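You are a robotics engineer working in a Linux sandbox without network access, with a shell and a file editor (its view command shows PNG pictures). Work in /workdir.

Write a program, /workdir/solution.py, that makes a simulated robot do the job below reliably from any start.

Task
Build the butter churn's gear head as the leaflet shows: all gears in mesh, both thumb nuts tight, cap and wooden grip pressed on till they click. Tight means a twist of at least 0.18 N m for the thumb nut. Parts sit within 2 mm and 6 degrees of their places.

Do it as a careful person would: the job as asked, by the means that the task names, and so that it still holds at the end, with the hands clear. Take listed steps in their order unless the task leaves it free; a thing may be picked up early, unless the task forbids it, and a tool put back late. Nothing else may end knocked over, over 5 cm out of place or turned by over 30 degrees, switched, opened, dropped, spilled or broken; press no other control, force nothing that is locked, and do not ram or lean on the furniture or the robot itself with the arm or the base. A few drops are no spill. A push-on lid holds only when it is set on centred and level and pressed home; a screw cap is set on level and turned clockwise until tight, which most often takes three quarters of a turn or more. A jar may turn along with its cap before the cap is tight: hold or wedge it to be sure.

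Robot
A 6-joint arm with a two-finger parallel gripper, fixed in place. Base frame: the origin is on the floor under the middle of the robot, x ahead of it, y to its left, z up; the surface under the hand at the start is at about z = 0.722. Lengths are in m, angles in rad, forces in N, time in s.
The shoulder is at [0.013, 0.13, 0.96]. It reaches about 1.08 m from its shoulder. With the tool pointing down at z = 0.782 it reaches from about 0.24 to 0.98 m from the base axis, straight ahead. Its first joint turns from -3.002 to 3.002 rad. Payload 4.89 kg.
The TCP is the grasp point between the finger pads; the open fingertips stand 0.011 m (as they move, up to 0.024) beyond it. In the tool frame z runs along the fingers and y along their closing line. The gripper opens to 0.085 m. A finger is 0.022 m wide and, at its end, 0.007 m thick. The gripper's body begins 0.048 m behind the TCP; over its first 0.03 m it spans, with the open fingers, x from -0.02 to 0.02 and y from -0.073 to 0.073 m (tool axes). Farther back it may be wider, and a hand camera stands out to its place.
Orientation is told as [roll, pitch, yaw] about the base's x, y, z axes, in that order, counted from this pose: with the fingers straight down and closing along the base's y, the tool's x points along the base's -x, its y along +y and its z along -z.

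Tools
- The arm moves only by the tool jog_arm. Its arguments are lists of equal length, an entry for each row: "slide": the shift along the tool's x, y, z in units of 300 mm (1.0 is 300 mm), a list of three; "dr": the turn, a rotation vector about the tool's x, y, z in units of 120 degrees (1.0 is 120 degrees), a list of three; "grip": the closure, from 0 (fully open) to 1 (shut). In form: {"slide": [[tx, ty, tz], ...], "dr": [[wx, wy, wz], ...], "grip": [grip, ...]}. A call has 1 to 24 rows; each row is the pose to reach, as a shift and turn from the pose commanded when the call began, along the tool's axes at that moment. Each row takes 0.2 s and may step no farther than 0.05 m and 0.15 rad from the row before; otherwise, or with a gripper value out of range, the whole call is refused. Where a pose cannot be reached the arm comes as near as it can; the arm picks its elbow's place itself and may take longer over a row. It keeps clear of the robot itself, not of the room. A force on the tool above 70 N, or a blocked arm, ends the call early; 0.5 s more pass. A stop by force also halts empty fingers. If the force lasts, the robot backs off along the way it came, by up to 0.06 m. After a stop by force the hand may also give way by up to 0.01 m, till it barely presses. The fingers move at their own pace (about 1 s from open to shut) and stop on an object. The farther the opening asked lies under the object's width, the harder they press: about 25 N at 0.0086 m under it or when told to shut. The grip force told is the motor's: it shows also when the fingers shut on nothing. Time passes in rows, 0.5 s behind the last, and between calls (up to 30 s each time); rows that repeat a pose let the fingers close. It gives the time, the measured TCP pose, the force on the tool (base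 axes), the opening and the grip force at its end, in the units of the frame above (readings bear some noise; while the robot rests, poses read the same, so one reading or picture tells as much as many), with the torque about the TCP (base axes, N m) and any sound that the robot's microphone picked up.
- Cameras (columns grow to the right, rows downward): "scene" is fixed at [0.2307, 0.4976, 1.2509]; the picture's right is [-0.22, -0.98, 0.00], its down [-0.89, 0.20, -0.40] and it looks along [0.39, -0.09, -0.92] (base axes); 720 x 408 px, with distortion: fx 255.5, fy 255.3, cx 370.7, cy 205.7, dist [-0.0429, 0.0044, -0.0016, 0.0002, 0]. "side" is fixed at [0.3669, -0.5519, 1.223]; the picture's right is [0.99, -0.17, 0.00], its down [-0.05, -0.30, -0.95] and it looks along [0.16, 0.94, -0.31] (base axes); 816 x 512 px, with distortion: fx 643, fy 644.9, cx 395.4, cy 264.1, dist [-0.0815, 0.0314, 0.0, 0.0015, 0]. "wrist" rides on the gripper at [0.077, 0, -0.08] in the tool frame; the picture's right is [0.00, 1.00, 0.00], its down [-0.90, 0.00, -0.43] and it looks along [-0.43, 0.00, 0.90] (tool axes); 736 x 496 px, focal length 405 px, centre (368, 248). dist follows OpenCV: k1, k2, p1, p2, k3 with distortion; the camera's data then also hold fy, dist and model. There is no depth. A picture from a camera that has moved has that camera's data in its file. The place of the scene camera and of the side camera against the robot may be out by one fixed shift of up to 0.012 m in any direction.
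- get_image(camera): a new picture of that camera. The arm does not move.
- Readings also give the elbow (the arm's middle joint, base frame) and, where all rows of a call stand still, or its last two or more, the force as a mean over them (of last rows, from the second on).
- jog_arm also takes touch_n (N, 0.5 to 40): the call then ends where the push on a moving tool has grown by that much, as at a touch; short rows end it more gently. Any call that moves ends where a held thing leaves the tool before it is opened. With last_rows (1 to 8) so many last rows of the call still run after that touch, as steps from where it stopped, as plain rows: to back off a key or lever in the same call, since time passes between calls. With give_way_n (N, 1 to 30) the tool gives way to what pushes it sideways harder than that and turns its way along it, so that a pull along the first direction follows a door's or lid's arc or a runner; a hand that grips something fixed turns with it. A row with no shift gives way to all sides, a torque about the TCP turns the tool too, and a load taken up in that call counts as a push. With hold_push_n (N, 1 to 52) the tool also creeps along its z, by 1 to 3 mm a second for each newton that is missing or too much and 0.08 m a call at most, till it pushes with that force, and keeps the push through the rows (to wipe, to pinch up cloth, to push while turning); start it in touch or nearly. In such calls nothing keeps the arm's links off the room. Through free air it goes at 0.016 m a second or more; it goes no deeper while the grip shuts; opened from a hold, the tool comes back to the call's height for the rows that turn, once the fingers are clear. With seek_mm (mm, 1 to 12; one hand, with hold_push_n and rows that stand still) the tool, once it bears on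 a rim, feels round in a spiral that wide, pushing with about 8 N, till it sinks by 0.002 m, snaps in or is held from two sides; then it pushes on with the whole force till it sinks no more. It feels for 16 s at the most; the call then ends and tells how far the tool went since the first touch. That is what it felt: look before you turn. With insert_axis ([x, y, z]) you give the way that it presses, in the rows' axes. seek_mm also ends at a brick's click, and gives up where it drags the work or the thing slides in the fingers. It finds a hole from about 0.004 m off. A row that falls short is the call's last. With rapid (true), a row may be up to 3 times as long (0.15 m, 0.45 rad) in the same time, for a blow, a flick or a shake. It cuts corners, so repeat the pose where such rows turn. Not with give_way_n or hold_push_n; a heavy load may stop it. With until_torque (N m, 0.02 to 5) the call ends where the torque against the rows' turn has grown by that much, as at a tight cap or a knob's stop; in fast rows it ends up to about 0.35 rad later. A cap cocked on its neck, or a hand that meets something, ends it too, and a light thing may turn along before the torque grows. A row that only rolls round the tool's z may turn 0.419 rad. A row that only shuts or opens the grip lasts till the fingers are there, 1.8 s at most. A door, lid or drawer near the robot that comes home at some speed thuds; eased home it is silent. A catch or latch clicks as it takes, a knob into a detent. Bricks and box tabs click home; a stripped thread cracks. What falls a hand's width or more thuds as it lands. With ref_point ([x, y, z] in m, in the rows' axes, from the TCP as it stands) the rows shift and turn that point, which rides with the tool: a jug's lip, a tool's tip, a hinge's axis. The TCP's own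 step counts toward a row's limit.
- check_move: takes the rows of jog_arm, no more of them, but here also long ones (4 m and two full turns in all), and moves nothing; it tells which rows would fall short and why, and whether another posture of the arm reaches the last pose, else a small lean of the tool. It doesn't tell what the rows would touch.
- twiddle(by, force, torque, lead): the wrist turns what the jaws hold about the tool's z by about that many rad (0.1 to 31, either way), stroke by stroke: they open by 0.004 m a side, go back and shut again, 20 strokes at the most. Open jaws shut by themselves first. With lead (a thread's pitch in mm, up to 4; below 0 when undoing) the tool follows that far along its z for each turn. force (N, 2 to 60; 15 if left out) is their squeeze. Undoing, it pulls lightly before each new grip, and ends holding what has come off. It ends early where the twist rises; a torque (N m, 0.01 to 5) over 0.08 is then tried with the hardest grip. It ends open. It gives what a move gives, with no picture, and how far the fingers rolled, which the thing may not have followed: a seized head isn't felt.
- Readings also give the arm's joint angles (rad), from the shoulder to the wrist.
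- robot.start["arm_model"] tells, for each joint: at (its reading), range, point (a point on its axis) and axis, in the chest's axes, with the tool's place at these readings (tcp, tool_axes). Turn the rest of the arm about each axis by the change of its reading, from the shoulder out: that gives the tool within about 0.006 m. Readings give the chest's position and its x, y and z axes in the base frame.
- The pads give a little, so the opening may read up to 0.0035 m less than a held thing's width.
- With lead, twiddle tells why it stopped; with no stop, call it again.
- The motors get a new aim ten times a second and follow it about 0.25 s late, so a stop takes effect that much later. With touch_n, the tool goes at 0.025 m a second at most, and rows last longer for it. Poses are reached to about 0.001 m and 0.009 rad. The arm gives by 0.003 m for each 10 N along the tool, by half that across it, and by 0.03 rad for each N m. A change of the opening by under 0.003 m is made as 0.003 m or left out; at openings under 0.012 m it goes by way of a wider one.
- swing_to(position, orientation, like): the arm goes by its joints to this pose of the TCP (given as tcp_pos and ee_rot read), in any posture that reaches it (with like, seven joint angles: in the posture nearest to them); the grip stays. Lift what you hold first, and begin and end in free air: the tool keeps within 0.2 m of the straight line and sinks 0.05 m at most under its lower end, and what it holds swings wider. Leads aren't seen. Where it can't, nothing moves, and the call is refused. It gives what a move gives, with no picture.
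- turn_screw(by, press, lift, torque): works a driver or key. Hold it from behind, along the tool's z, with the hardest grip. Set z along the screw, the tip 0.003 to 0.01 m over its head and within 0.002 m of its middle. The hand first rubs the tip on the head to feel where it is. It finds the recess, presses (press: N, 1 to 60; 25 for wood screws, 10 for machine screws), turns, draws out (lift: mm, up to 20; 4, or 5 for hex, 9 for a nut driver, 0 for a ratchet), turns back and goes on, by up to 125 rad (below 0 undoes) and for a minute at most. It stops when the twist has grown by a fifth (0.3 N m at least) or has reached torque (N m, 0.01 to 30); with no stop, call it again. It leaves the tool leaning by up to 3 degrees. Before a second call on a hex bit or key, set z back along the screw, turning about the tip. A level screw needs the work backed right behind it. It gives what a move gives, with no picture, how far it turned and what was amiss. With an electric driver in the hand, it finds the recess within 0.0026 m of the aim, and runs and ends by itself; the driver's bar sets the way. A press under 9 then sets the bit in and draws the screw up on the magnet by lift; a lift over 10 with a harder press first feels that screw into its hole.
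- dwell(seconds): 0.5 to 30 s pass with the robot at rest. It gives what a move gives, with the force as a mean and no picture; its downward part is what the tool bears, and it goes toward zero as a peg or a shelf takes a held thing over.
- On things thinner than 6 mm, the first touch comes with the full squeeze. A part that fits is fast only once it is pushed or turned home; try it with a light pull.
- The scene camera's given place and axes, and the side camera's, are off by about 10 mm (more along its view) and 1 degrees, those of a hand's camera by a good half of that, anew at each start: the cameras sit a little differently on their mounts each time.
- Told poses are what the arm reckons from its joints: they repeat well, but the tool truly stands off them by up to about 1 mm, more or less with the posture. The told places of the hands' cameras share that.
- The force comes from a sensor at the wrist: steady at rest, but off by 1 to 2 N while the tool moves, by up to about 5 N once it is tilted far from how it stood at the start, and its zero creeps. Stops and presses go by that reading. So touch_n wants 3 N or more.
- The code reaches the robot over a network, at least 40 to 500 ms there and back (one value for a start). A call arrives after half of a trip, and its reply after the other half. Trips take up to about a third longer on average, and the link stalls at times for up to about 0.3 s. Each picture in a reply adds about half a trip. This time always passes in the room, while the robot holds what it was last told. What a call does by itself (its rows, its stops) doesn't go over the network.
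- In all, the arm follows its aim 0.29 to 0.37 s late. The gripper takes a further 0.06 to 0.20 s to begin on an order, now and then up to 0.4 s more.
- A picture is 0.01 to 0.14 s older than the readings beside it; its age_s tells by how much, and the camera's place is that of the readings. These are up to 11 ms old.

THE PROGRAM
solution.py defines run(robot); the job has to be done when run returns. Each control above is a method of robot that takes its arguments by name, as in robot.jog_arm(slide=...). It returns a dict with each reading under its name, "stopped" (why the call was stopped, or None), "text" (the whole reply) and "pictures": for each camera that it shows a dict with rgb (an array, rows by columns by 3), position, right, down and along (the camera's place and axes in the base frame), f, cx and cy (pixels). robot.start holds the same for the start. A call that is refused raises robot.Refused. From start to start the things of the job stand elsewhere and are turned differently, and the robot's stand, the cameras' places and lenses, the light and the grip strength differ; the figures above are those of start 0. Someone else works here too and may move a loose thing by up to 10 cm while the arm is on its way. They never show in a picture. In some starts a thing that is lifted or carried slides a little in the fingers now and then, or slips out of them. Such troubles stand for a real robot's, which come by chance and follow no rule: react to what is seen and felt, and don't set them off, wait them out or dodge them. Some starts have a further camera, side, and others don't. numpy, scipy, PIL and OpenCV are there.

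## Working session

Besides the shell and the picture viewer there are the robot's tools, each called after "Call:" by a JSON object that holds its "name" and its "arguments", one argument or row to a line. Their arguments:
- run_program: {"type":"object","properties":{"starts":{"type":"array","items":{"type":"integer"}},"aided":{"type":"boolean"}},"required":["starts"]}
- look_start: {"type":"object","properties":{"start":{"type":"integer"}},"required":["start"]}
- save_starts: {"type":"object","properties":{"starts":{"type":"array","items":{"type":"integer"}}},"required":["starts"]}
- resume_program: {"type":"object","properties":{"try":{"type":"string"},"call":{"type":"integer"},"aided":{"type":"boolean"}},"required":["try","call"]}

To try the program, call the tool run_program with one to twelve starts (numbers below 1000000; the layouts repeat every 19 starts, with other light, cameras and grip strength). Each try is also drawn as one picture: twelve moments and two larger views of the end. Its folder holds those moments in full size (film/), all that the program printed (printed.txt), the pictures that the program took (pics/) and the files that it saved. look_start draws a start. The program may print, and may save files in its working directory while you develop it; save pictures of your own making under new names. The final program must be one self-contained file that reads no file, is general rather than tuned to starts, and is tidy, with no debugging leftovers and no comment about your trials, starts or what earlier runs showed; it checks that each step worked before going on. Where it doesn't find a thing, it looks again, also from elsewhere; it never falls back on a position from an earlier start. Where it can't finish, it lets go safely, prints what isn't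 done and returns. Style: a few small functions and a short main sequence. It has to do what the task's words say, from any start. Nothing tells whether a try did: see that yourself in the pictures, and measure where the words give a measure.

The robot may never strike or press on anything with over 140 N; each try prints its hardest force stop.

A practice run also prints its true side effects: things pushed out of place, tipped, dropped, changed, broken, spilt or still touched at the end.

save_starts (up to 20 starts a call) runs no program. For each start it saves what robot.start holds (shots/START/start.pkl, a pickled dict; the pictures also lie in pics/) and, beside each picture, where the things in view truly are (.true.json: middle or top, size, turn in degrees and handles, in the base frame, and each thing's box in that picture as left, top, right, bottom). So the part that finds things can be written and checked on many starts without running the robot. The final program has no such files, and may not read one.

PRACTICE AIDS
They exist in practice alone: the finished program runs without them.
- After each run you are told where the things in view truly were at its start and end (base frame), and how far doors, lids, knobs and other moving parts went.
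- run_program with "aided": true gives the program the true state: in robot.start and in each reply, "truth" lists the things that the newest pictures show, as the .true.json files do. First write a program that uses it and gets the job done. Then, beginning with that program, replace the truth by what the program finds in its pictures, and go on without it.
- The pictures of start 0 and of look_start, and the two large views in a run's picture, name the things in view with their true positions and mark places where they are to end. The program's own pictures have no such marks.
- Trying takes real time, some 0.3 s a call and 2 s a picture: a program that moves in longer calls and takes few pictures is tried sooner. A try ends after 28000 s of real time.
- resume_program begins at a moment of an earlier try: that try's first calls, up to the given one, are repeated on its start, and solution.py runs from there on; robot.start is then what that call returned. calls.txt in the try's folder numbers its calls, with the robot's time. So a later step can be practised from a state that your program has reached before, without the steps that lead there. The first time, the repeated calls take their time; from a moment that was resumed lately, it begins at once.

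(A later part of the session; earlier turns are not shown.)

View /workdir/pics/t.png

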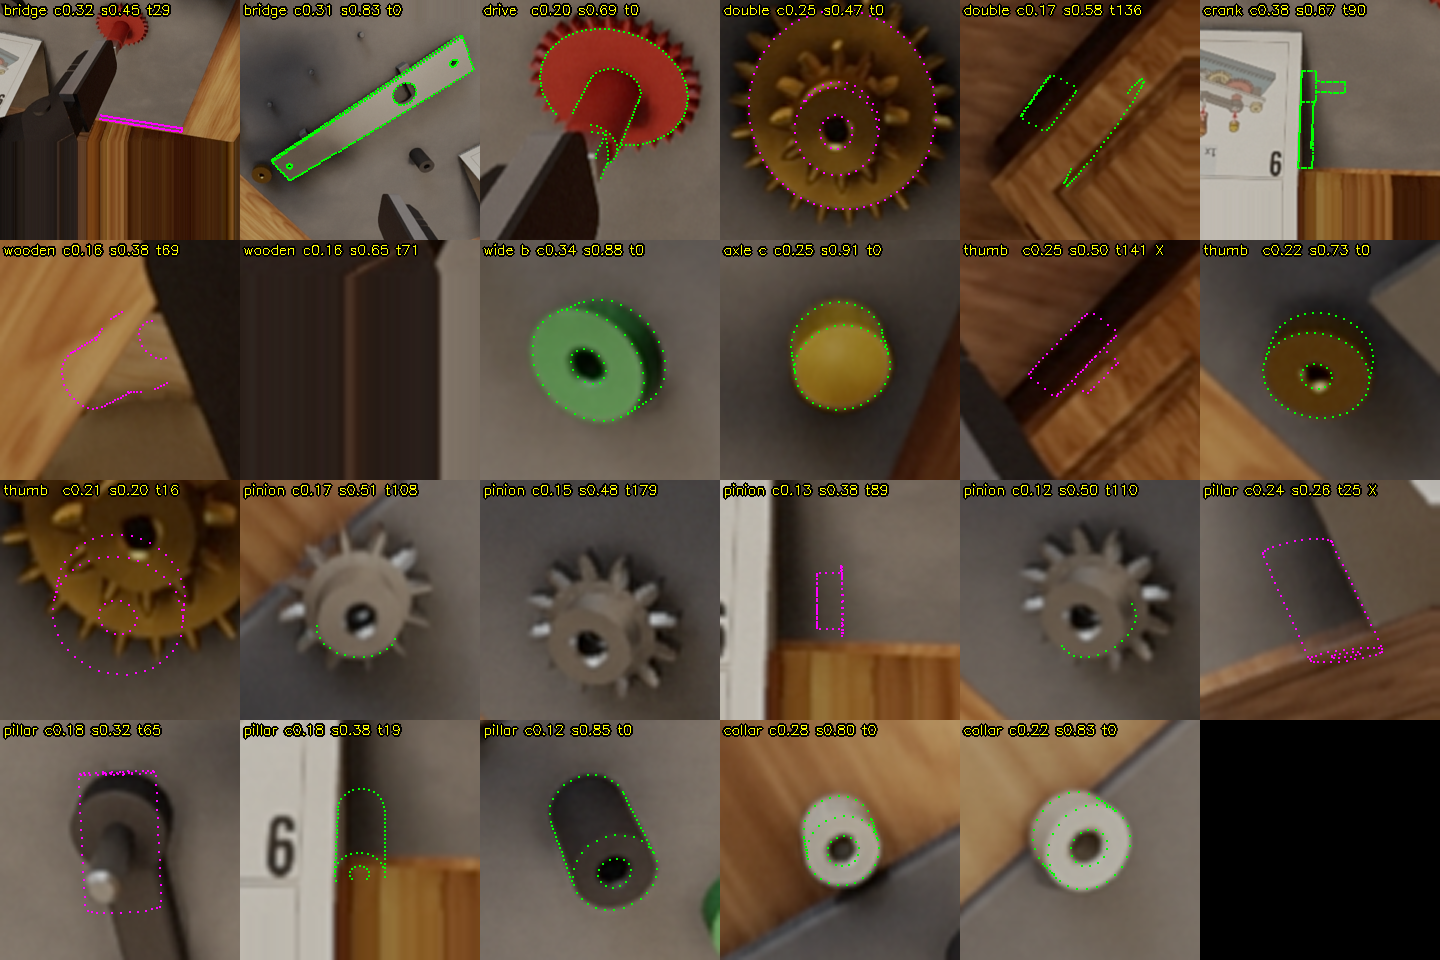

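```bash
cd /workdir && ls && wc -l src/*.py dev/*.py && cat src/a_geometry.py src/b_shapes.py
```

```text
build
dev
lib_all.py
pics
py
runs
shots
solution.py
src
start0
tools_list.py
   95 src/a_geometry.py
  214 src/b_shapes.py
  187 src/c_vision.py
   83 src/d_arm.py
  210 src/e_bench.py
  100 src/f_parts.py
   34 dev/b1.py
   24 dev/b2.py
    6 dev/b3.py
   14 dev/b4.py
    9 dev/b5.py
   11 dev/b6.py
   26 dev/ba.py
   55 dev/base.py
   32 dev/c1.py
   18 dev/c2.py
   14 dev/c3.py
    8 dev/data.py
   58 dev/dv.py
   26 dev/e1.py
   19 dev/e2.py
   28 dev/e3.py
   17 dev/e4.py
   14 dev/e5.py
   13 dev/geo.py
   28 dev/hooks.py
   26 dev/lib.py
   77 dev/m0.py
   77 dev/m1.py
   22 dev/m2.py
   29 dev/m3.py
   15 dev/m4.py
   10 dev/m5.py
    7 dev/m6.py
   10 dev/sheet.py
    6 dev/show.py
    4 dev/sv.py
    4 dev/tr.py
  168 dev/vis.py
 1798 total
"""Assembles the butter churn's gear head with the hand camera and the wrist's force sensor.

Lengths are in mm and angles in rad. A pose is a 4 x 4 matrix. A part's origin is the middle of
its underside, with z along its bore; the case's x runs along its pins, towards the pinions.
"""
from dataclasses import dataclass
from functools import cache

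import cv2
import numpy as np
from scipy.linalg import block_diag
from scipy.optimize import least_squares
from scipy.spatial.distance import cdist
from scipy.spatial.transform import Rotation

X, Y, Z = np.eye(3)
TABLE = 722.0
WIDE_OPEN, FULL_STRETCH = 85.3, 811
LEVEL = np.array([1, 1, 1e-3, 1e-5, 1e-5, 0.004])   # doubt in the pose of a thing that stands level
DOWN = np.diag([-1.0, 1.0, -1.0])


class Trouble(Exception):
    """A step went wrong in a way that a fresh look and another try may mend."""


# ---------------------------------------------------------------- poses

def unit(v):
    return v / (np.linalg.norm(v, axis=-1, keepdims=True) + 1e-12)


def turn(rotvec):
    return Rotation.from_rotvec(rotvec).as_matrix()


def frame(place=(0, 0, 0), axes=np.eye(3)):
    pose = np.eye(4)
    pose[:3, :3], pose[:3, 3] = axes, place
    return pose


def spin(angle, axis=Z):
    return frame(axes=turn(axis * angle))


def inv(pose):
    return frame(-pose[:3, :3].T @ pose[:3, 3], pose[:3, :3].T)


def apply(pose, points):
    return points @ pose[:3, :3].T + pose[:3, 3]


def nudge(pose, step):
    """The pose after a shift and a turn (six numbers) along its own axes."""
    return pose @ frame(step[:3], turn(step[3:]))


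def between(first, second):
    """The step that nudges the first pose into the second."""
    step = inv(first) @ second
    return np.r_[step[:3, 3], Rotation.from_matrix(step[:3, :3]).as_rotvec()]


def swing(start, end):
    """The rotation vector of the shortest turn from one direction to another."""
    axis = np.cross(start, end)
    return unit(axis) * np.arctan2(np.linalg.norm(axis), start @ end)


def angle_between(a, b):
    return np.arccos(np.clip(unit(a) @ unit(b), -1, 1))


def heading_of(point):
    return np.arctan2(point[1], point[0])


def wrap(angle, period=2 * np.pi):
    return (angle + period / 2) % period - period / 2


def span(reach, step):
    return np.arange(-round(reach / step), round(reach / step) + 1) * step


def circle(count):
    return np.arange(count) * 2 * np.pi / count


def grid(*axes):
    return np.stack(np.meshgrid(*axes, indexing="ij"), -1).reshape(-1, len(axes))


# ---------------------------------------------------------------- shapes

class Shape:
    """A body of cones and boxes that stand along z, with the edges that a camera can see."""

    def __init__(self, pitch=2.0):
        self.pitch, self.cones, self.boxes, self.flanks = pitch, [], [], []
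        self.points = self.tangents = self.skin = np.zeros((0, 3))

    def spread(self, length, least=2):
        count = max(least, round(length / self.pitch))
        return (np.arange(count) + 0.5) / count

    def edge(self, points, tangents):
        self.points = np.vstack([self.points, points])
        self.tangents = np.vstack([self.tangents, np.broadcast_to(tangents, points.shape)])
        return self

    def line(self, a, b):
        way = np.subtract(b, a)
        return self.edge(a + np.outer(self.spread(np.linalg.norm(way)), way), unit(way))

    def ring(self, z, r, x=0.0):
        a = 2 * np.pi * self.spread(2 * np.pi * r, 14)
        return self.edge(np.c_[x + r * np.cos(a), r * np.sin(a), z + 0 * a],
                         np.c_[-np.sin(a), np.cos(a), 0 * a])

    def square(self, z, half):
        corners = [(half, half, z), (-half, half, z), (-half, -half, z), (half, -half, z)]
        for k in range(4):
            self.line(corners[k - 1], corners[k])
        return self

    def lathe(self, *profile, x=0.0, rings=True, flanks=True):
        """Adds a turned body, given as pairs of height and radius."""
        for (z0, r0), (z1, r1) in zip(profile, profile[1:]):
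            self.cones.append((x, z0, r0, z1, r1))
            if flanks:
                self.flanks.append(self.cones[-1])
            k, a = grid(np.linspace(0, 1, int((z1 - z0) / 5) + 2), circle(int(1.5 * r0) + 4)).T
            r = r0 + (r1 - r0) * k
            self.skin = np.vstack([self.skin, np.c_[x + r * np.cos(a), r * np.sin(a), z0 + (z1 - z0) * k]])
        for z, r in profile if rings else ():
            self.ring(z, r, x)
        return self

    def block(self, *profile, x=0.0):
        """Adds a turned body that has no clear outline."""
        return self.lathe(*profile, x=x, rings=False, flanks=False)

    def box(self, low, high, edges=True):
        low, high = np.minimum(low, high), np.maximum(low, high)
        self.boxes.append(((low + high) / 2, (high - low) / 2))
        cells = grid(*(np.linspace(a, b, int((b - a) / 8) + 2) for a, b in zip(low, high)))
        self.skin = np.vstack([self.skin, cells[((cells == low) | (cells == high)).any(1)]])
        for corner in grid(*zip(low, high)) if edges else ():
            for k in np.flatnonzero(corner == low):
                self.line(corner, np.where(np.arange(3) == k, high, corner))
        return self

    @property
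    def corners(self):
        return np.vstack([middle + half * grid(*[(-1, 1)] * 3) for middle, half in self.boxes])

    def outline(self, eye):
        """Points and tangents of the edges and of the round flanks as seen from the eye."""
        points, tangents = [self.points], [self.tangents]
        for x, z0, r0, z1, r1 in self.flanks:
            slope, k = (r1 - r0) / (z1 - z0), self.spread(z1 - z0, 1)
            cosine = (r0 + slope * (eye[2] - z0)) / max(np.hypot(eye[0] - x, eye[1]), 1e-6)
            for side in (-1, 1) if abs(cosine) < 1 else ():
                a, r = np.arctan2(eye[1], eye[0] - x) + side * np.arccos(cosine), r0 + (r1 - r0) * k
                points.append(np.c_[x + r * np.cos(a), r * np.sin(a), z0 + (z1 - z0) * k])
                tangents.append(np.tile(unit(np.r_[slope * np.cos(a), slope * np.sin(a), 1]), (len(k), 1)))
        return np.vstack(points), np.vstack(tangents)

    def distance(self, points):
        """Roughly how far each point is from the body; below zero inside it."""
        x, y, z = np.moveaxis(points.astype(np.float32), -1, 0)
        gap = np.full(x.shape, 1e3, np.float32)
        for cx, z0, r0, z1, r1 in self.cones:
            radial = np.hypot(x - cx, y) - r0 - (r1 - r0) * np.clip((z - z0) / (z1 - z0), 0, 1)
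            gap = np.minimum(gap, np.maximum(radial, np.maximum(z0 - z, z - z1)))
        for (cx, cy, cz), (hx, hy, hz) in self.boxes:
            gap = np.minimum(gap, np.maximum(np.maximum(abs(x - cx) - hx, abs(y - cy) - hy), abs(z - cz) - hz))
        return gap

    def hides(self, points, eye, margin=-0.02):
        """Which of the points the body hides from the eye."""
        steps = np.r_[0.6, 1.5, 3:min(np.ptp(self.skin, axis=0).max() + 60 * (margin > 0), 130):2.5]
        rays = points[:, None] + unit(eye - points)[:, None] * steps[:, None]
        return (self.distance(rays) < margin).any(1)


def finger_length(opening):
    """How far the fingertips stand beyond the TCP."""
    return np.sqrt(57.15 ** 2 - (opening / 2 - 5) ** 2) - 32.1


@cache
def hand_shape(opening):
    """The gripper with its camera, in the tool's frame."""
    hand, tip, y = Shape(), finger_length(opening), opening / 2
    for s in (-1, 1):
        hand.box((-11, s * y, tip - 38), (11, s * (y + 7), tip), False)
        hand.box((-8, s * y, tip - 45), (8, s * (y + 14), tip - 6), False)
        hand.box((-14, s * y, -48), (14, s * (y + 18), tip - 34), False)
        hand.box((-14, s * y, -48), (14, s * min(y + 36, 73), tip - 44), False)
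    hand.box((-20, -73, -80), (20, 73, -48), False)
    hand.box((-58, -25, -108), (104, 25, -68), False)
    return hand.block((-240, 42), (-78, 42))


def pad_shape(opening):
    """The light side faces of the finger pads, which the camera always sees."""
    pads, tip = Shape(), finger_length(opening)
    for s in (-1, 1):
        inner, outer = s * (opening / 2 + 1.75), s * (opening / 2 + 6.85)
        corners = [(11, inner, tip - 36.9), (11, inner, tip - 2.3), (11, outer, tip - 2.3), (11, outer, tip - 36.9)]
        for k in range(4):
            pads.line(corners[k - 1], corners[k])
    return pads.box((0, 0, 0), (1, 1, 1), False)


PLATE = 21.0
STUD_A, AXLE, PIN_3, PIN_4, PIN_5, STUD_B = -104.9, -52.9, -2.5, 40.3, 70.6, 104.9
PIN_TOPS = {STUD_A: 71.5, AXLE: 99.2, PIN_3: 51.5, PIN_4: 51.5, PIN_5: 51.5, STUD_B: 71.5}
CRANK_ARM = 82.0


def case_shape():
    case = Shape().box((-125, -52, 0), (125, 52, PLATE), False)
    for x, top in PIN_TOPS.items():
        case.lathe((PLATE, 3), (top - 1, 3), x=x).block((top - 1, 3), (top, 2), x=x)
    return case


def board_shape():
    """The work board with its pegs and the two blocks that the bridge lies on."""
    board = Shape(6).box((-470, -260, 0), (470, 260, 9))
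    for x in (223, 353):
        board.box((x - 6, -83, 9), (x + 6, -37, 21), False)
    for x, y in (-232, -72), (187, -132), (242, -132), (302, -132), (362, -132):
        board.box((x - 3, y - 3, 9), (x + 3, y + 3, 19), False)
    return board


def tube(radius, height):
    return Shape().lathe((0, radius), (height, radius)).ring(height, 3.5).ring(0, 3.5)


@dataclass(eq=False)
class Kind:
    name: str
    shape: Shape
    width: float = 0      # across the place where it is gripped
    band: tuple = ()      # the heights between which the pads may bear
    colour: tuple = ()    # as View.colours tells it
    ways: int = 0         # in how many turns it can be gripped; 0 for any

    @property
    def size(self):
        return np.ptp(self.shape.skin, axis=0)

    @property
    def middle(self):
        return self.shape.skin.min(0) + self.size / 2


BOARD = Kind("work board", board_shape())
LEAFLET = Kind("leaflet", Shape().box((-213, 0, 0), (213, 8, 302), False))
LEAFLET_ON_BOARD = frame((0, 64, 9)) @ spin(-0.47, X)
CASE = Kind("gear case", case_shape())
BUSH = Kind("wide bush", tube(11, 11), 22, (0, 11), (-0.2, -0.6, 0.55))
COLLAR = Kind("collar", tube(8, 14), 16, (0, 14), (0.45, -0.03, 0.03))
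PILLAR = Kind("pillar", tube(9, 32), 18, (0, 32), (-1.05, 0.03, 0.02))
PINION = Kind("pinion", Shape().block((0, 17), (5, 17)).block((0, 12), (8, 12)).ring(8, 11.9)
              .lathe((8, 9), (17, 9)).ring(17, 3.9), 18, (8, 17), (-0.25, 0.02, 0.04))
DOUBLE = Kind("double gear", Shape().block((0, 29.5), (5, 29.5)).block((0, 24.5), (8, 24.5)).ring(8, 24.5)
              .block((8, 17), (20, 17)).lathe((22, 10), (31, 10)).ring(31, 3.9), 20, (22, 31), (-0.75, 0.34, 1.0))
DRIVE = Kind("drive gear", Shape().block((0, 37), (5, 37)).block((0, 32), (8, 32)).ring(8, 32)
             .lathe((8, 11.3), (44, 11.3)).box((-7.3, -7.3, 44), (7.3, 7.3, 57)).square(57, 3.7),
             14.6, (44, 57), (-0.7, 1.15, 0.15), 4)
BRIDGE = Kind("bridge", Shape(3).box((-119, -19, 0), (119, 19, 6)).ring(6, 3.5, STUD_A).ring(6, 3.5, STUD_B)
              .ring(6, 12.1, AXLE), 38, (0, 6), (0.25, 0.03, 0.05), 2)
NUT = Kind("thumb nut", Shape().lathe((0, 6.7), (5, 6.7)).lathe((5, 13.5), (14, 13.5)).ring(14, 3.9),
           27, (5, 14), (-0.7, 0.31, 0.98))
CRANK = Kind("crank", Shape().lathe((0, 16), (12, 16)).square(12, 7.8).box((12, -8.5, 0), (74, 8.5, 10.5))
             .lathe((0, 11.7), (11.7, 11.7), x=CRANK_ARM).lathe((11.7, 4), (35, 4), x=CRANK_ARM),
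             17, (0, 10.5), (-0.9, 0.06, 0.03), 2)
CAP = Kind("axle cap", Shape().lathe((0, 11), (12.5, 11)).lathe((12.5, 11), (17, 5), rings=False),
           22, (0, 12.5), (0.1, 0.08, 0.87))
GRIP = Kind("wooden grip", Shape().lathe((0, 10.8), (25, 10.7), (35.5, 13.3), (45.5, 13.4), (52, 6.4), rings=False)
            .ring(0, 10.8).ring(0, 4.4).ring(52, 6.4), 26.8, (35.5, 45.5), (0.05, 0.3, 0.53))
TUBES = BUSH, COLLAR, PILLAR
KIT = [BRIDGE, DRIVE, DOUBLE, CRANK, GRIP, BUSH, CAP, NUT, NUT, PINION, PINION, PILLAR, PILLAR, COLLAR, COLLAR]


@dataclass(eq=False)
class Thing:
    kind: Kind
    pose: np.ndarray
    held: bool = False    # then the pose counts from the tool

    def pose_at(self, tool):
        return tool @ self.pose if self.held else self.pose

    @property
    def middle(self):
        return apply(self.pose, self.kind.middle)

    @property
    def tilt(self):
        return angle_between(self.pose[:3, 2], Z)
```

```bash
cd /workdir && cat src/c_vision.py src/d_arm.py
```

```text
# ---------------------------------------------------------------- pictures

class Camera:
    """The hand camera: its lens and its pose in the tool's frame."""

    def __init__(self, picture, tool):
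        left, _, right = np.linalg.svd(np.c_[picture["right"], picture["down"], picture["along"]])
        self.pose = self.told = inv(tool) @ frame(1000 * np.array(picture["position"]), left @ right)
        self.focal, self.centre = picture["f"], np.array([picture["cx"], picture["cy"]])

    def pixels(self, points):
        return points[..., :2] / np.maximum(points[..., 2:], 1) * self.focal + self.centre


class View:
    """A picture from the hand camera, prepared for finding edges."""

    def __init__(self, rgb, camera, tool, opening):
        self.rgb, self.camera, self.tool, self.opening = rgb, camera, tool, opening
        r, g, b = np.moveaxis(rgb.astype(np.float32), 2, 0)
        self.tones = cv2.GaussianBlur(np.dstack([(r + g + b) / 3, 0.8 * (r - g), 0.4 * (r + g) - 0.8 * b]), (0, 0), 0.7)
        gx, gy = (cv2.Sobel(self.tones, -1, k, 1 - k, scale=1 / 8) for k in (1, 0))
        xx, yy, xy = (gx * gx).sum(2), (gy * gy).sum(2), (gx * gy).sum(2)
        weight = 1 / (xx + yy + (0.03 * (self.tones[..., 0] + 30)) ** 2)
        self.grain = cv2.GaussianBlur(np.dstack([(xx - yy) * weight, 2 * xy * weight]), (0, 0), 0.6)
        self.energy = (xx + yy) * weight
        self.covered = np.pad(np.zeros(np.subtract(r.shape, 6), np.uint8), 3, constant_values=1)
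        for corners in hand_shape(round(opening)).corners.reshape(-1, 8, 3)[:9]:
            self.covered |= self.mask(apply(tool, corners))
        self.ignored, self.grey = self.covered, np.full(3, 128.0)

    @property
    def pose(self):
        return self.tool @ self.camera.pose

    def mask(self, corners):
        """The pixels that a convex body takes up."""
        seen, mask = apply(inv(self.pose), corners), np.zeros(self.rgb.shape[:2], np.uint8)
        if (seen[:, 2] > 20).any():
            hull = cv2.convexHull(self.camera.pixels(seen[seen[:, 2] > 20]).round().astype(np.int32))
            cv2.polylines(cv2.fillConvexPoly(mask, hull, 1), [hull], True, 1, 3)
        return mask

    def ignore(self, thing):
        """Keeps the thing's pixels out of searches for other things."""
        self.ignored = self.ignored | self.mask(apply(thing.pose_at(self.tool), thing.kind.shape.skin))
        return self

    def project(self, points):
        return self.camera.pixels(apply(inv(self.pose), points))

    def shows(self, pixels):
        return self.sample(self.covered, pixels.reshape(1, -1, 2))[0] == 0

    def colours(self):
        """Logarithms of lightness, of red over green and of green over blue, all zero for the view's grey."""
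        logs = np.log((self.rgb + 4.0) / (self.grey + 4))
        return (logs @ np.array([[1 / 3, 1, 0], [1 / 3, -1, 1], [1 / 3, 0, -1]])).astype(np.float32)

    def warmth(self):
        """High on wood, near zero on grey and low on the blue case."""
        return self.colours()[..., 1:].sum(2)

    def busyness(self):
        """High where edges of all directions meet, as on teeth and holes."""
        blurred = cv2.GaussianBlur(np.dstack([self.energy, self.grain]), (0, 0), 6)
        return blurred[..., 0] - np.hypot(blurred[..., 1], blurred[..., 2])

    def sample(self, image, pixels):
        return cv2.remap(image, pixels.astype(np.float32), None, cv2.INTER_LINEAR, borderMode=cv2.BORDER_REPLICATE)

    def edges(self, thing, others=()):
        """The thing's edge points that this view shows, with their pixels and normals."""
        pose, shape = thing.pose_at(self.tool), thing.kind.shape
        to_camera = inv(self.pose) @ pose
        eye = inv(to_camera)[:3, 3]
        points, tangents = shape.outline(eye)
        seen = apply(to_camera, points)
        pixels = self.camera.pixels(seen)
        way = self.camera.pixels(seen + 0.05 * tangents @ to_camera[:3, :3].T) - pixels
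        keep = np.linalg.norm(way, axis=1) * seen[:, 2] > 0.0125 * self.camera.focal
        keep = np.flatnonzero(keep & (self.shows(pixels) | (thing.kind.name == "pads")))
        keep = keep[~shape.hides(points[keep], eye)]
        for other in others:
            to_other = inv(other.pose_at(self.tool)) @ pose
            keep = keep[~other.kind.shape.hides(apply(to_other, points[keep]), apply(to_other, eye), 0.5)]
        return points[keep], pixels[keep], unit(way[keep, ::-1] * (-1, 1))

    def nearest_edge(self, pixels, normals, reach):
        """Offset along each normal of the likeliest edge in the picture, and its strength."""
        steps = span(np.ceil(reach) + 1.5, 0.5)
        line = pixels[:, None] + normals[:, None] * steps[:, None]
        tones = sum(self.sample(self.tones, line + k * normals[:, None, ::-1] * (1, -1)) for k in (-1.2, 0, 1.2)) / 3
        slope = np.linalg.norm(tones[:, 2:] - tones[:, :-2], axis=2)
        before, here, after = slope[:, :-2], slope[:, 1:-1], slope[:, 2:]
        strength = here / (here + 0.05 * (tones[:, 2:-2, 0] + 30)) * ((here >= before) & (here > after))
        best = np.arange(len(pixels)), np.argmax(strength * np.exp(-0.5 * (steps[2:-2] / reach) ** 2), axis=1)
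        fine = (before - after)[best] / ((before - 2 * here + after)[best] - 1e-6)
        return steps[2:-2][best[1]] + 0.25 * np.clip(fine, -1, 1), strength[best]

    def pulls(self, thing, reach, others):
        """For each edge point: how it moves with the thing and with the camera, its offset and strength."""
        points, pixels, normals = self.edges(thing, others)
        if not len(points):
            return np.zeros((0, 14))
        to_camera = inv(self.pose) @ thing.pose_at(self.tool)
        seen = apply(to_camera, points)
        rate = np.c_[normals, -(normals * seen[:, :2]).sum(1) / seen[:, 2]] * self.camera.focal / seen[:, 2:]
        own = rate @ to_camera[:3, :3]
        return np.column_stack([own, np.cross(points, own), -rate, -np.cross(seen, rate),
                                *self.nearest_edge(pixels, normals, reach)])


def level_grid(centre, reach, step, height):
    axis = span(reach, step)
    return (grid(axis, axis, [height]) + (*centre[:2], 0)).reshape(len(axis), -1, 3)


def top_view(views, images, points):
    """The mean of the views' images at the given points; zero where no view shows them."""
    total = count = 0
    for view, image in zip(views, images):
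        pixels = view.project(points)
        shown = view.sample(view.ignored, pixels) == 0
        total, count = total + view.sample(image, pixels) * shown, count + shown
    return (total / np.maximum(count, 1)).astype(np.float32)


def rectangles(plan, points, half, yaws=span(np.pi / 2, 0.025)):
    """Yields the rectangles within which the plan is higher than round them, with that contrast, best first."""
    step = points[0, 1, 1] - points[0, 0, 1]
    cells, best, best_yaw = span(np.hypot(*half) + 5 * step, step), np.full(plan.shape, -1.0), np.zeros(plan.shape)
    for yaw in yaws:
        gap = (abs(grid(cells, cells) @ turn(Z * yaw)[:2, :2]) - half).max(1).reshape(len(cells), -1)
        inside, outside = abs(gap + 2.5 * step) <= 2.5 * step, abs(gap - 2.5 * step) < 2.5 * step
        score = cv2.filter2D(plan, -1, inside / inside.sum() - outside / outside.sum(), borderType=cv2.BORDER_CONSTANT)
        best_yaw[score > best], best = yaw, np.maximum(best, score)
    while True:
        peak = np.unravel_index(best.argmax(), best.shape)
        yield best[peak], frame(points[peak], turn(Z * best_yaw[peak]))
        best[np.linalg.norm(points - points[peak], axis=2) < 16] = -1


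def support(thing, views, shifts=np.zeros((1, 3)), others=()):
    """How well the pictures' edges back the thing's outline after each shift (in its parent's axes)."""
    total, count = np.zeros(len(shifts)), 0
    for view in views:
        points, _, normals = view.edges(thing, others)
        if len(points):
            to_camera = inv(view.camera.pose if thing.held else view.pose)
            seen = apply(to_camera @ thing.pose, points) + (shifts @ to_camera[:3, :3].T)[:, None]
            grain = view.sample(view.grain, view.camera.pixels(seen.astype(np.float32)))
            total += grain[..., 0] @ (normals[:, 0] ** 2 - normals[:, 1] ** 2) + grain[..., 1] @ (2 * normals.prod(1))
            count += len(points)
    return total / max(count, 30)


def refine(things, views, doubts, reaches=(4, 3, 2, 1.5, 1.5), others=(), camera_doubt=None, priors=None):
    """Moves the things, and with camera_doubt the camera too, till their outlines lie on the pictures' edges."""
    camera, priors = views[0].camera, priors or [thing.pose for thing in things]
    stiffness = np.concatenate([*doubts, camera_doubt or [1e-6] * 6]) ** -2.0
    for reach in reaches:
        pulls = [np.vstack([view.pulls(thing, reach, others) for view in views]) for thing in things]
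        table = np.vstack(pulls)
        rates = np.c_[block_diag(*(p[:, :6] for p in pulls)), table[:, 6:12]]
        drift = [between(prior, thing.pose) for prior, thing in zip(priors, things)]
        drift = np.concatenate([*drift, between(camera.told, camera.pose) * bool(camera_doubt)])
        step = np.zeros(len(drift))
        for _ in range(4):
            weight = (table[:, 13] / (1 + ((table[:, 12] - rates @ step) / (0.3 * reach)) ** 2)) ** 2
            step = np.linalg.solve(rates.T @ (rates * weight[:, None]) + np.diag(stiffness),
                                   rates.T @ (weight * table[:, 12]) - stiffness * drift)
        for thing, part in zip(things, step.reshape(-1, 6)):
            thing.pose = nudge(thing.pose, part)
        if camera_doubt:
            camera.pose = nudge(camera.pose, step[-6:])


def slide(thing, views, shifts, turns=(np.eye(4),), others=()):
    """Moves the thing to the best backed of the given shifts and turns, and returns that support."""
    trials = [Thing(thing.kind, thing.pose @ change, thing.held) for change in turns]
    scores = np.array([support(trial, views, shifts, others) for trial in trials])
    best_turn, best_shift = np.unravel_index(scores.argmax(), scores.shape)
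    thing.pose = frame(shifts[best_shift]) @ trials[best_turn].pose
    return scores.max()


# ---------------------------------------------------------------- the arm

def tool_axes(yaw, pitch=0.0):
    """Fingers down and turned by yaw; a pitch below zero swings them away from the camera."""
    return turn(Z * yaw) @ turn(Y * pitch) @ DOWN


def lean_and_yaw(pose):
    lean = swing(-Z, pose[:3, 2])
    level = turn(-lean) @ pose[:3, :3] @ DOWN
    return lean, np.arctan2(level[1, 0], level[0, 0])


def posture(pose):
    """The arm's stretch, its last joint's angle and the middles of its wrist joints for a tool pose."""
    shoulder = np.array([60, 0, 960])
    wrist = pose[:3, 3] - 241.8 * pose[:3, 2] - shoulder
    heading = np.arctan2(wrist[1], wrist[0]) - np.arcsin(133.9 / max(np.hypot(*wrist[:2]), 134))
    across = np.array([-np.sin(heading), np.cos(heading), 0])
    back = unit(np.cross(across, pose[:3, 2]))
    forearm = wrist + 99.7 * back - 133.9 * across
    joints = shoulder + np.array([wrist, wrist + 99.7 * back, forearm])
    return np.linalg.norm(forearm), np.arctan2(-back @ pose[:3, 1], back @ pose[:3, 0]), joints


def reachable(pose):
    stretch, roll, _ = posture(pose)
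    return 250 < stretch <= FULL_STRETCH and abs(roll) < 2.95


class Arm:
    """Moves the tool to poses in the base frame and takes pictures."""

    def __init__(self, robot):
        self.robot, self.closure = robot, 0.0
        self.read(robot.start)
        self.aim = self.pose
        self.camera = Camera(robot.start["pictures"]["wrist"], self.pose)

    def read(self, reply):
        self.reply, self.opening = reply, 1000 * reply["gripper_width"]
        self.pose = frame(1000 * np.array(reply["tcp_pos"]), Rotation.from_euler("xyz", reply["ee_rot"]).as_matrix() @ DOWN)
        self.force = np.array(reply["ft_force"])

    def follow(self, path, **options):
        """Runs through the poses; returns False if the move ended early."""
        for first in range(0, len(path), 24):
            steps = np.array([between(self.aim, pose) for pose in path[first:first + 24]])
            self.read(self.robot.jog_arm(slide=(steps[:, :3] / 300).tolist(), dr=(steps[:, 3:] / np.radians(120)).tolist(),
                                         grip=[self.closure] * len(steps), **options))
            self.aim = path[first:first + 24][-1]
            if self.reply["stopped"] or "hold_push_n" in options or np.linalg.norm(between(self.aim, self.pose)[:3]) > 4:
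                self.aim = self.pose
                return False
        return True

    def path(self, start, goal, step=40.0):
        """Poses along a straight line, turning the way round that the last joint allows."""
        (lean, yaw), (end_lean, end_yaw) = lean_and_yaw(start), lean_and_yaw(goal)
        roll = posture(start)[1] - posture(goal)[1]
        change, way = roll + wrap(end_yaw - yaw - roll), goal[:3, 3] - start[:3, 3]
        count = int(max(np.linalg.norm(way) / step, (abs(change) + np.linalg.norm(end_lean - lean)) / 0.14)) + 1
        return [frame(start[:3, 3] + k * way, turn(lean + k * (end_lean - lean)) @ tool_axes(yaw + k * change))
                for k in np.arange(1, count + 1) / count]

    def move(self, *goals, step=40.0, **options):
        legs = [self.path(a, b, step) for a, b in zip((self.aim, *goals), goals)]
        return self.follow(sum(legs, []) + [goals[-1]], **options)

    def set_opening(self, opening):
        self.closure = float(np.clip(1 - opening / WIDE_OPEN, 0, 1))
        self.follow([self.aim] * 2)

    def look(self):
        reply = self.robot.get_image(camera="wrist")
        return View(reply["pictures"]["wrist"]["rgb"], self.camera, self.pose, self.opening)

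    def viewpoint(self, target, yaw, pitch, distance):
        """The tool pose that has the target straight before the camera."""
        axes = tool_axes(yaw, pitch)
        return frame(target - axes @ apply(self.camera.pose, Z * distance), axes)
```

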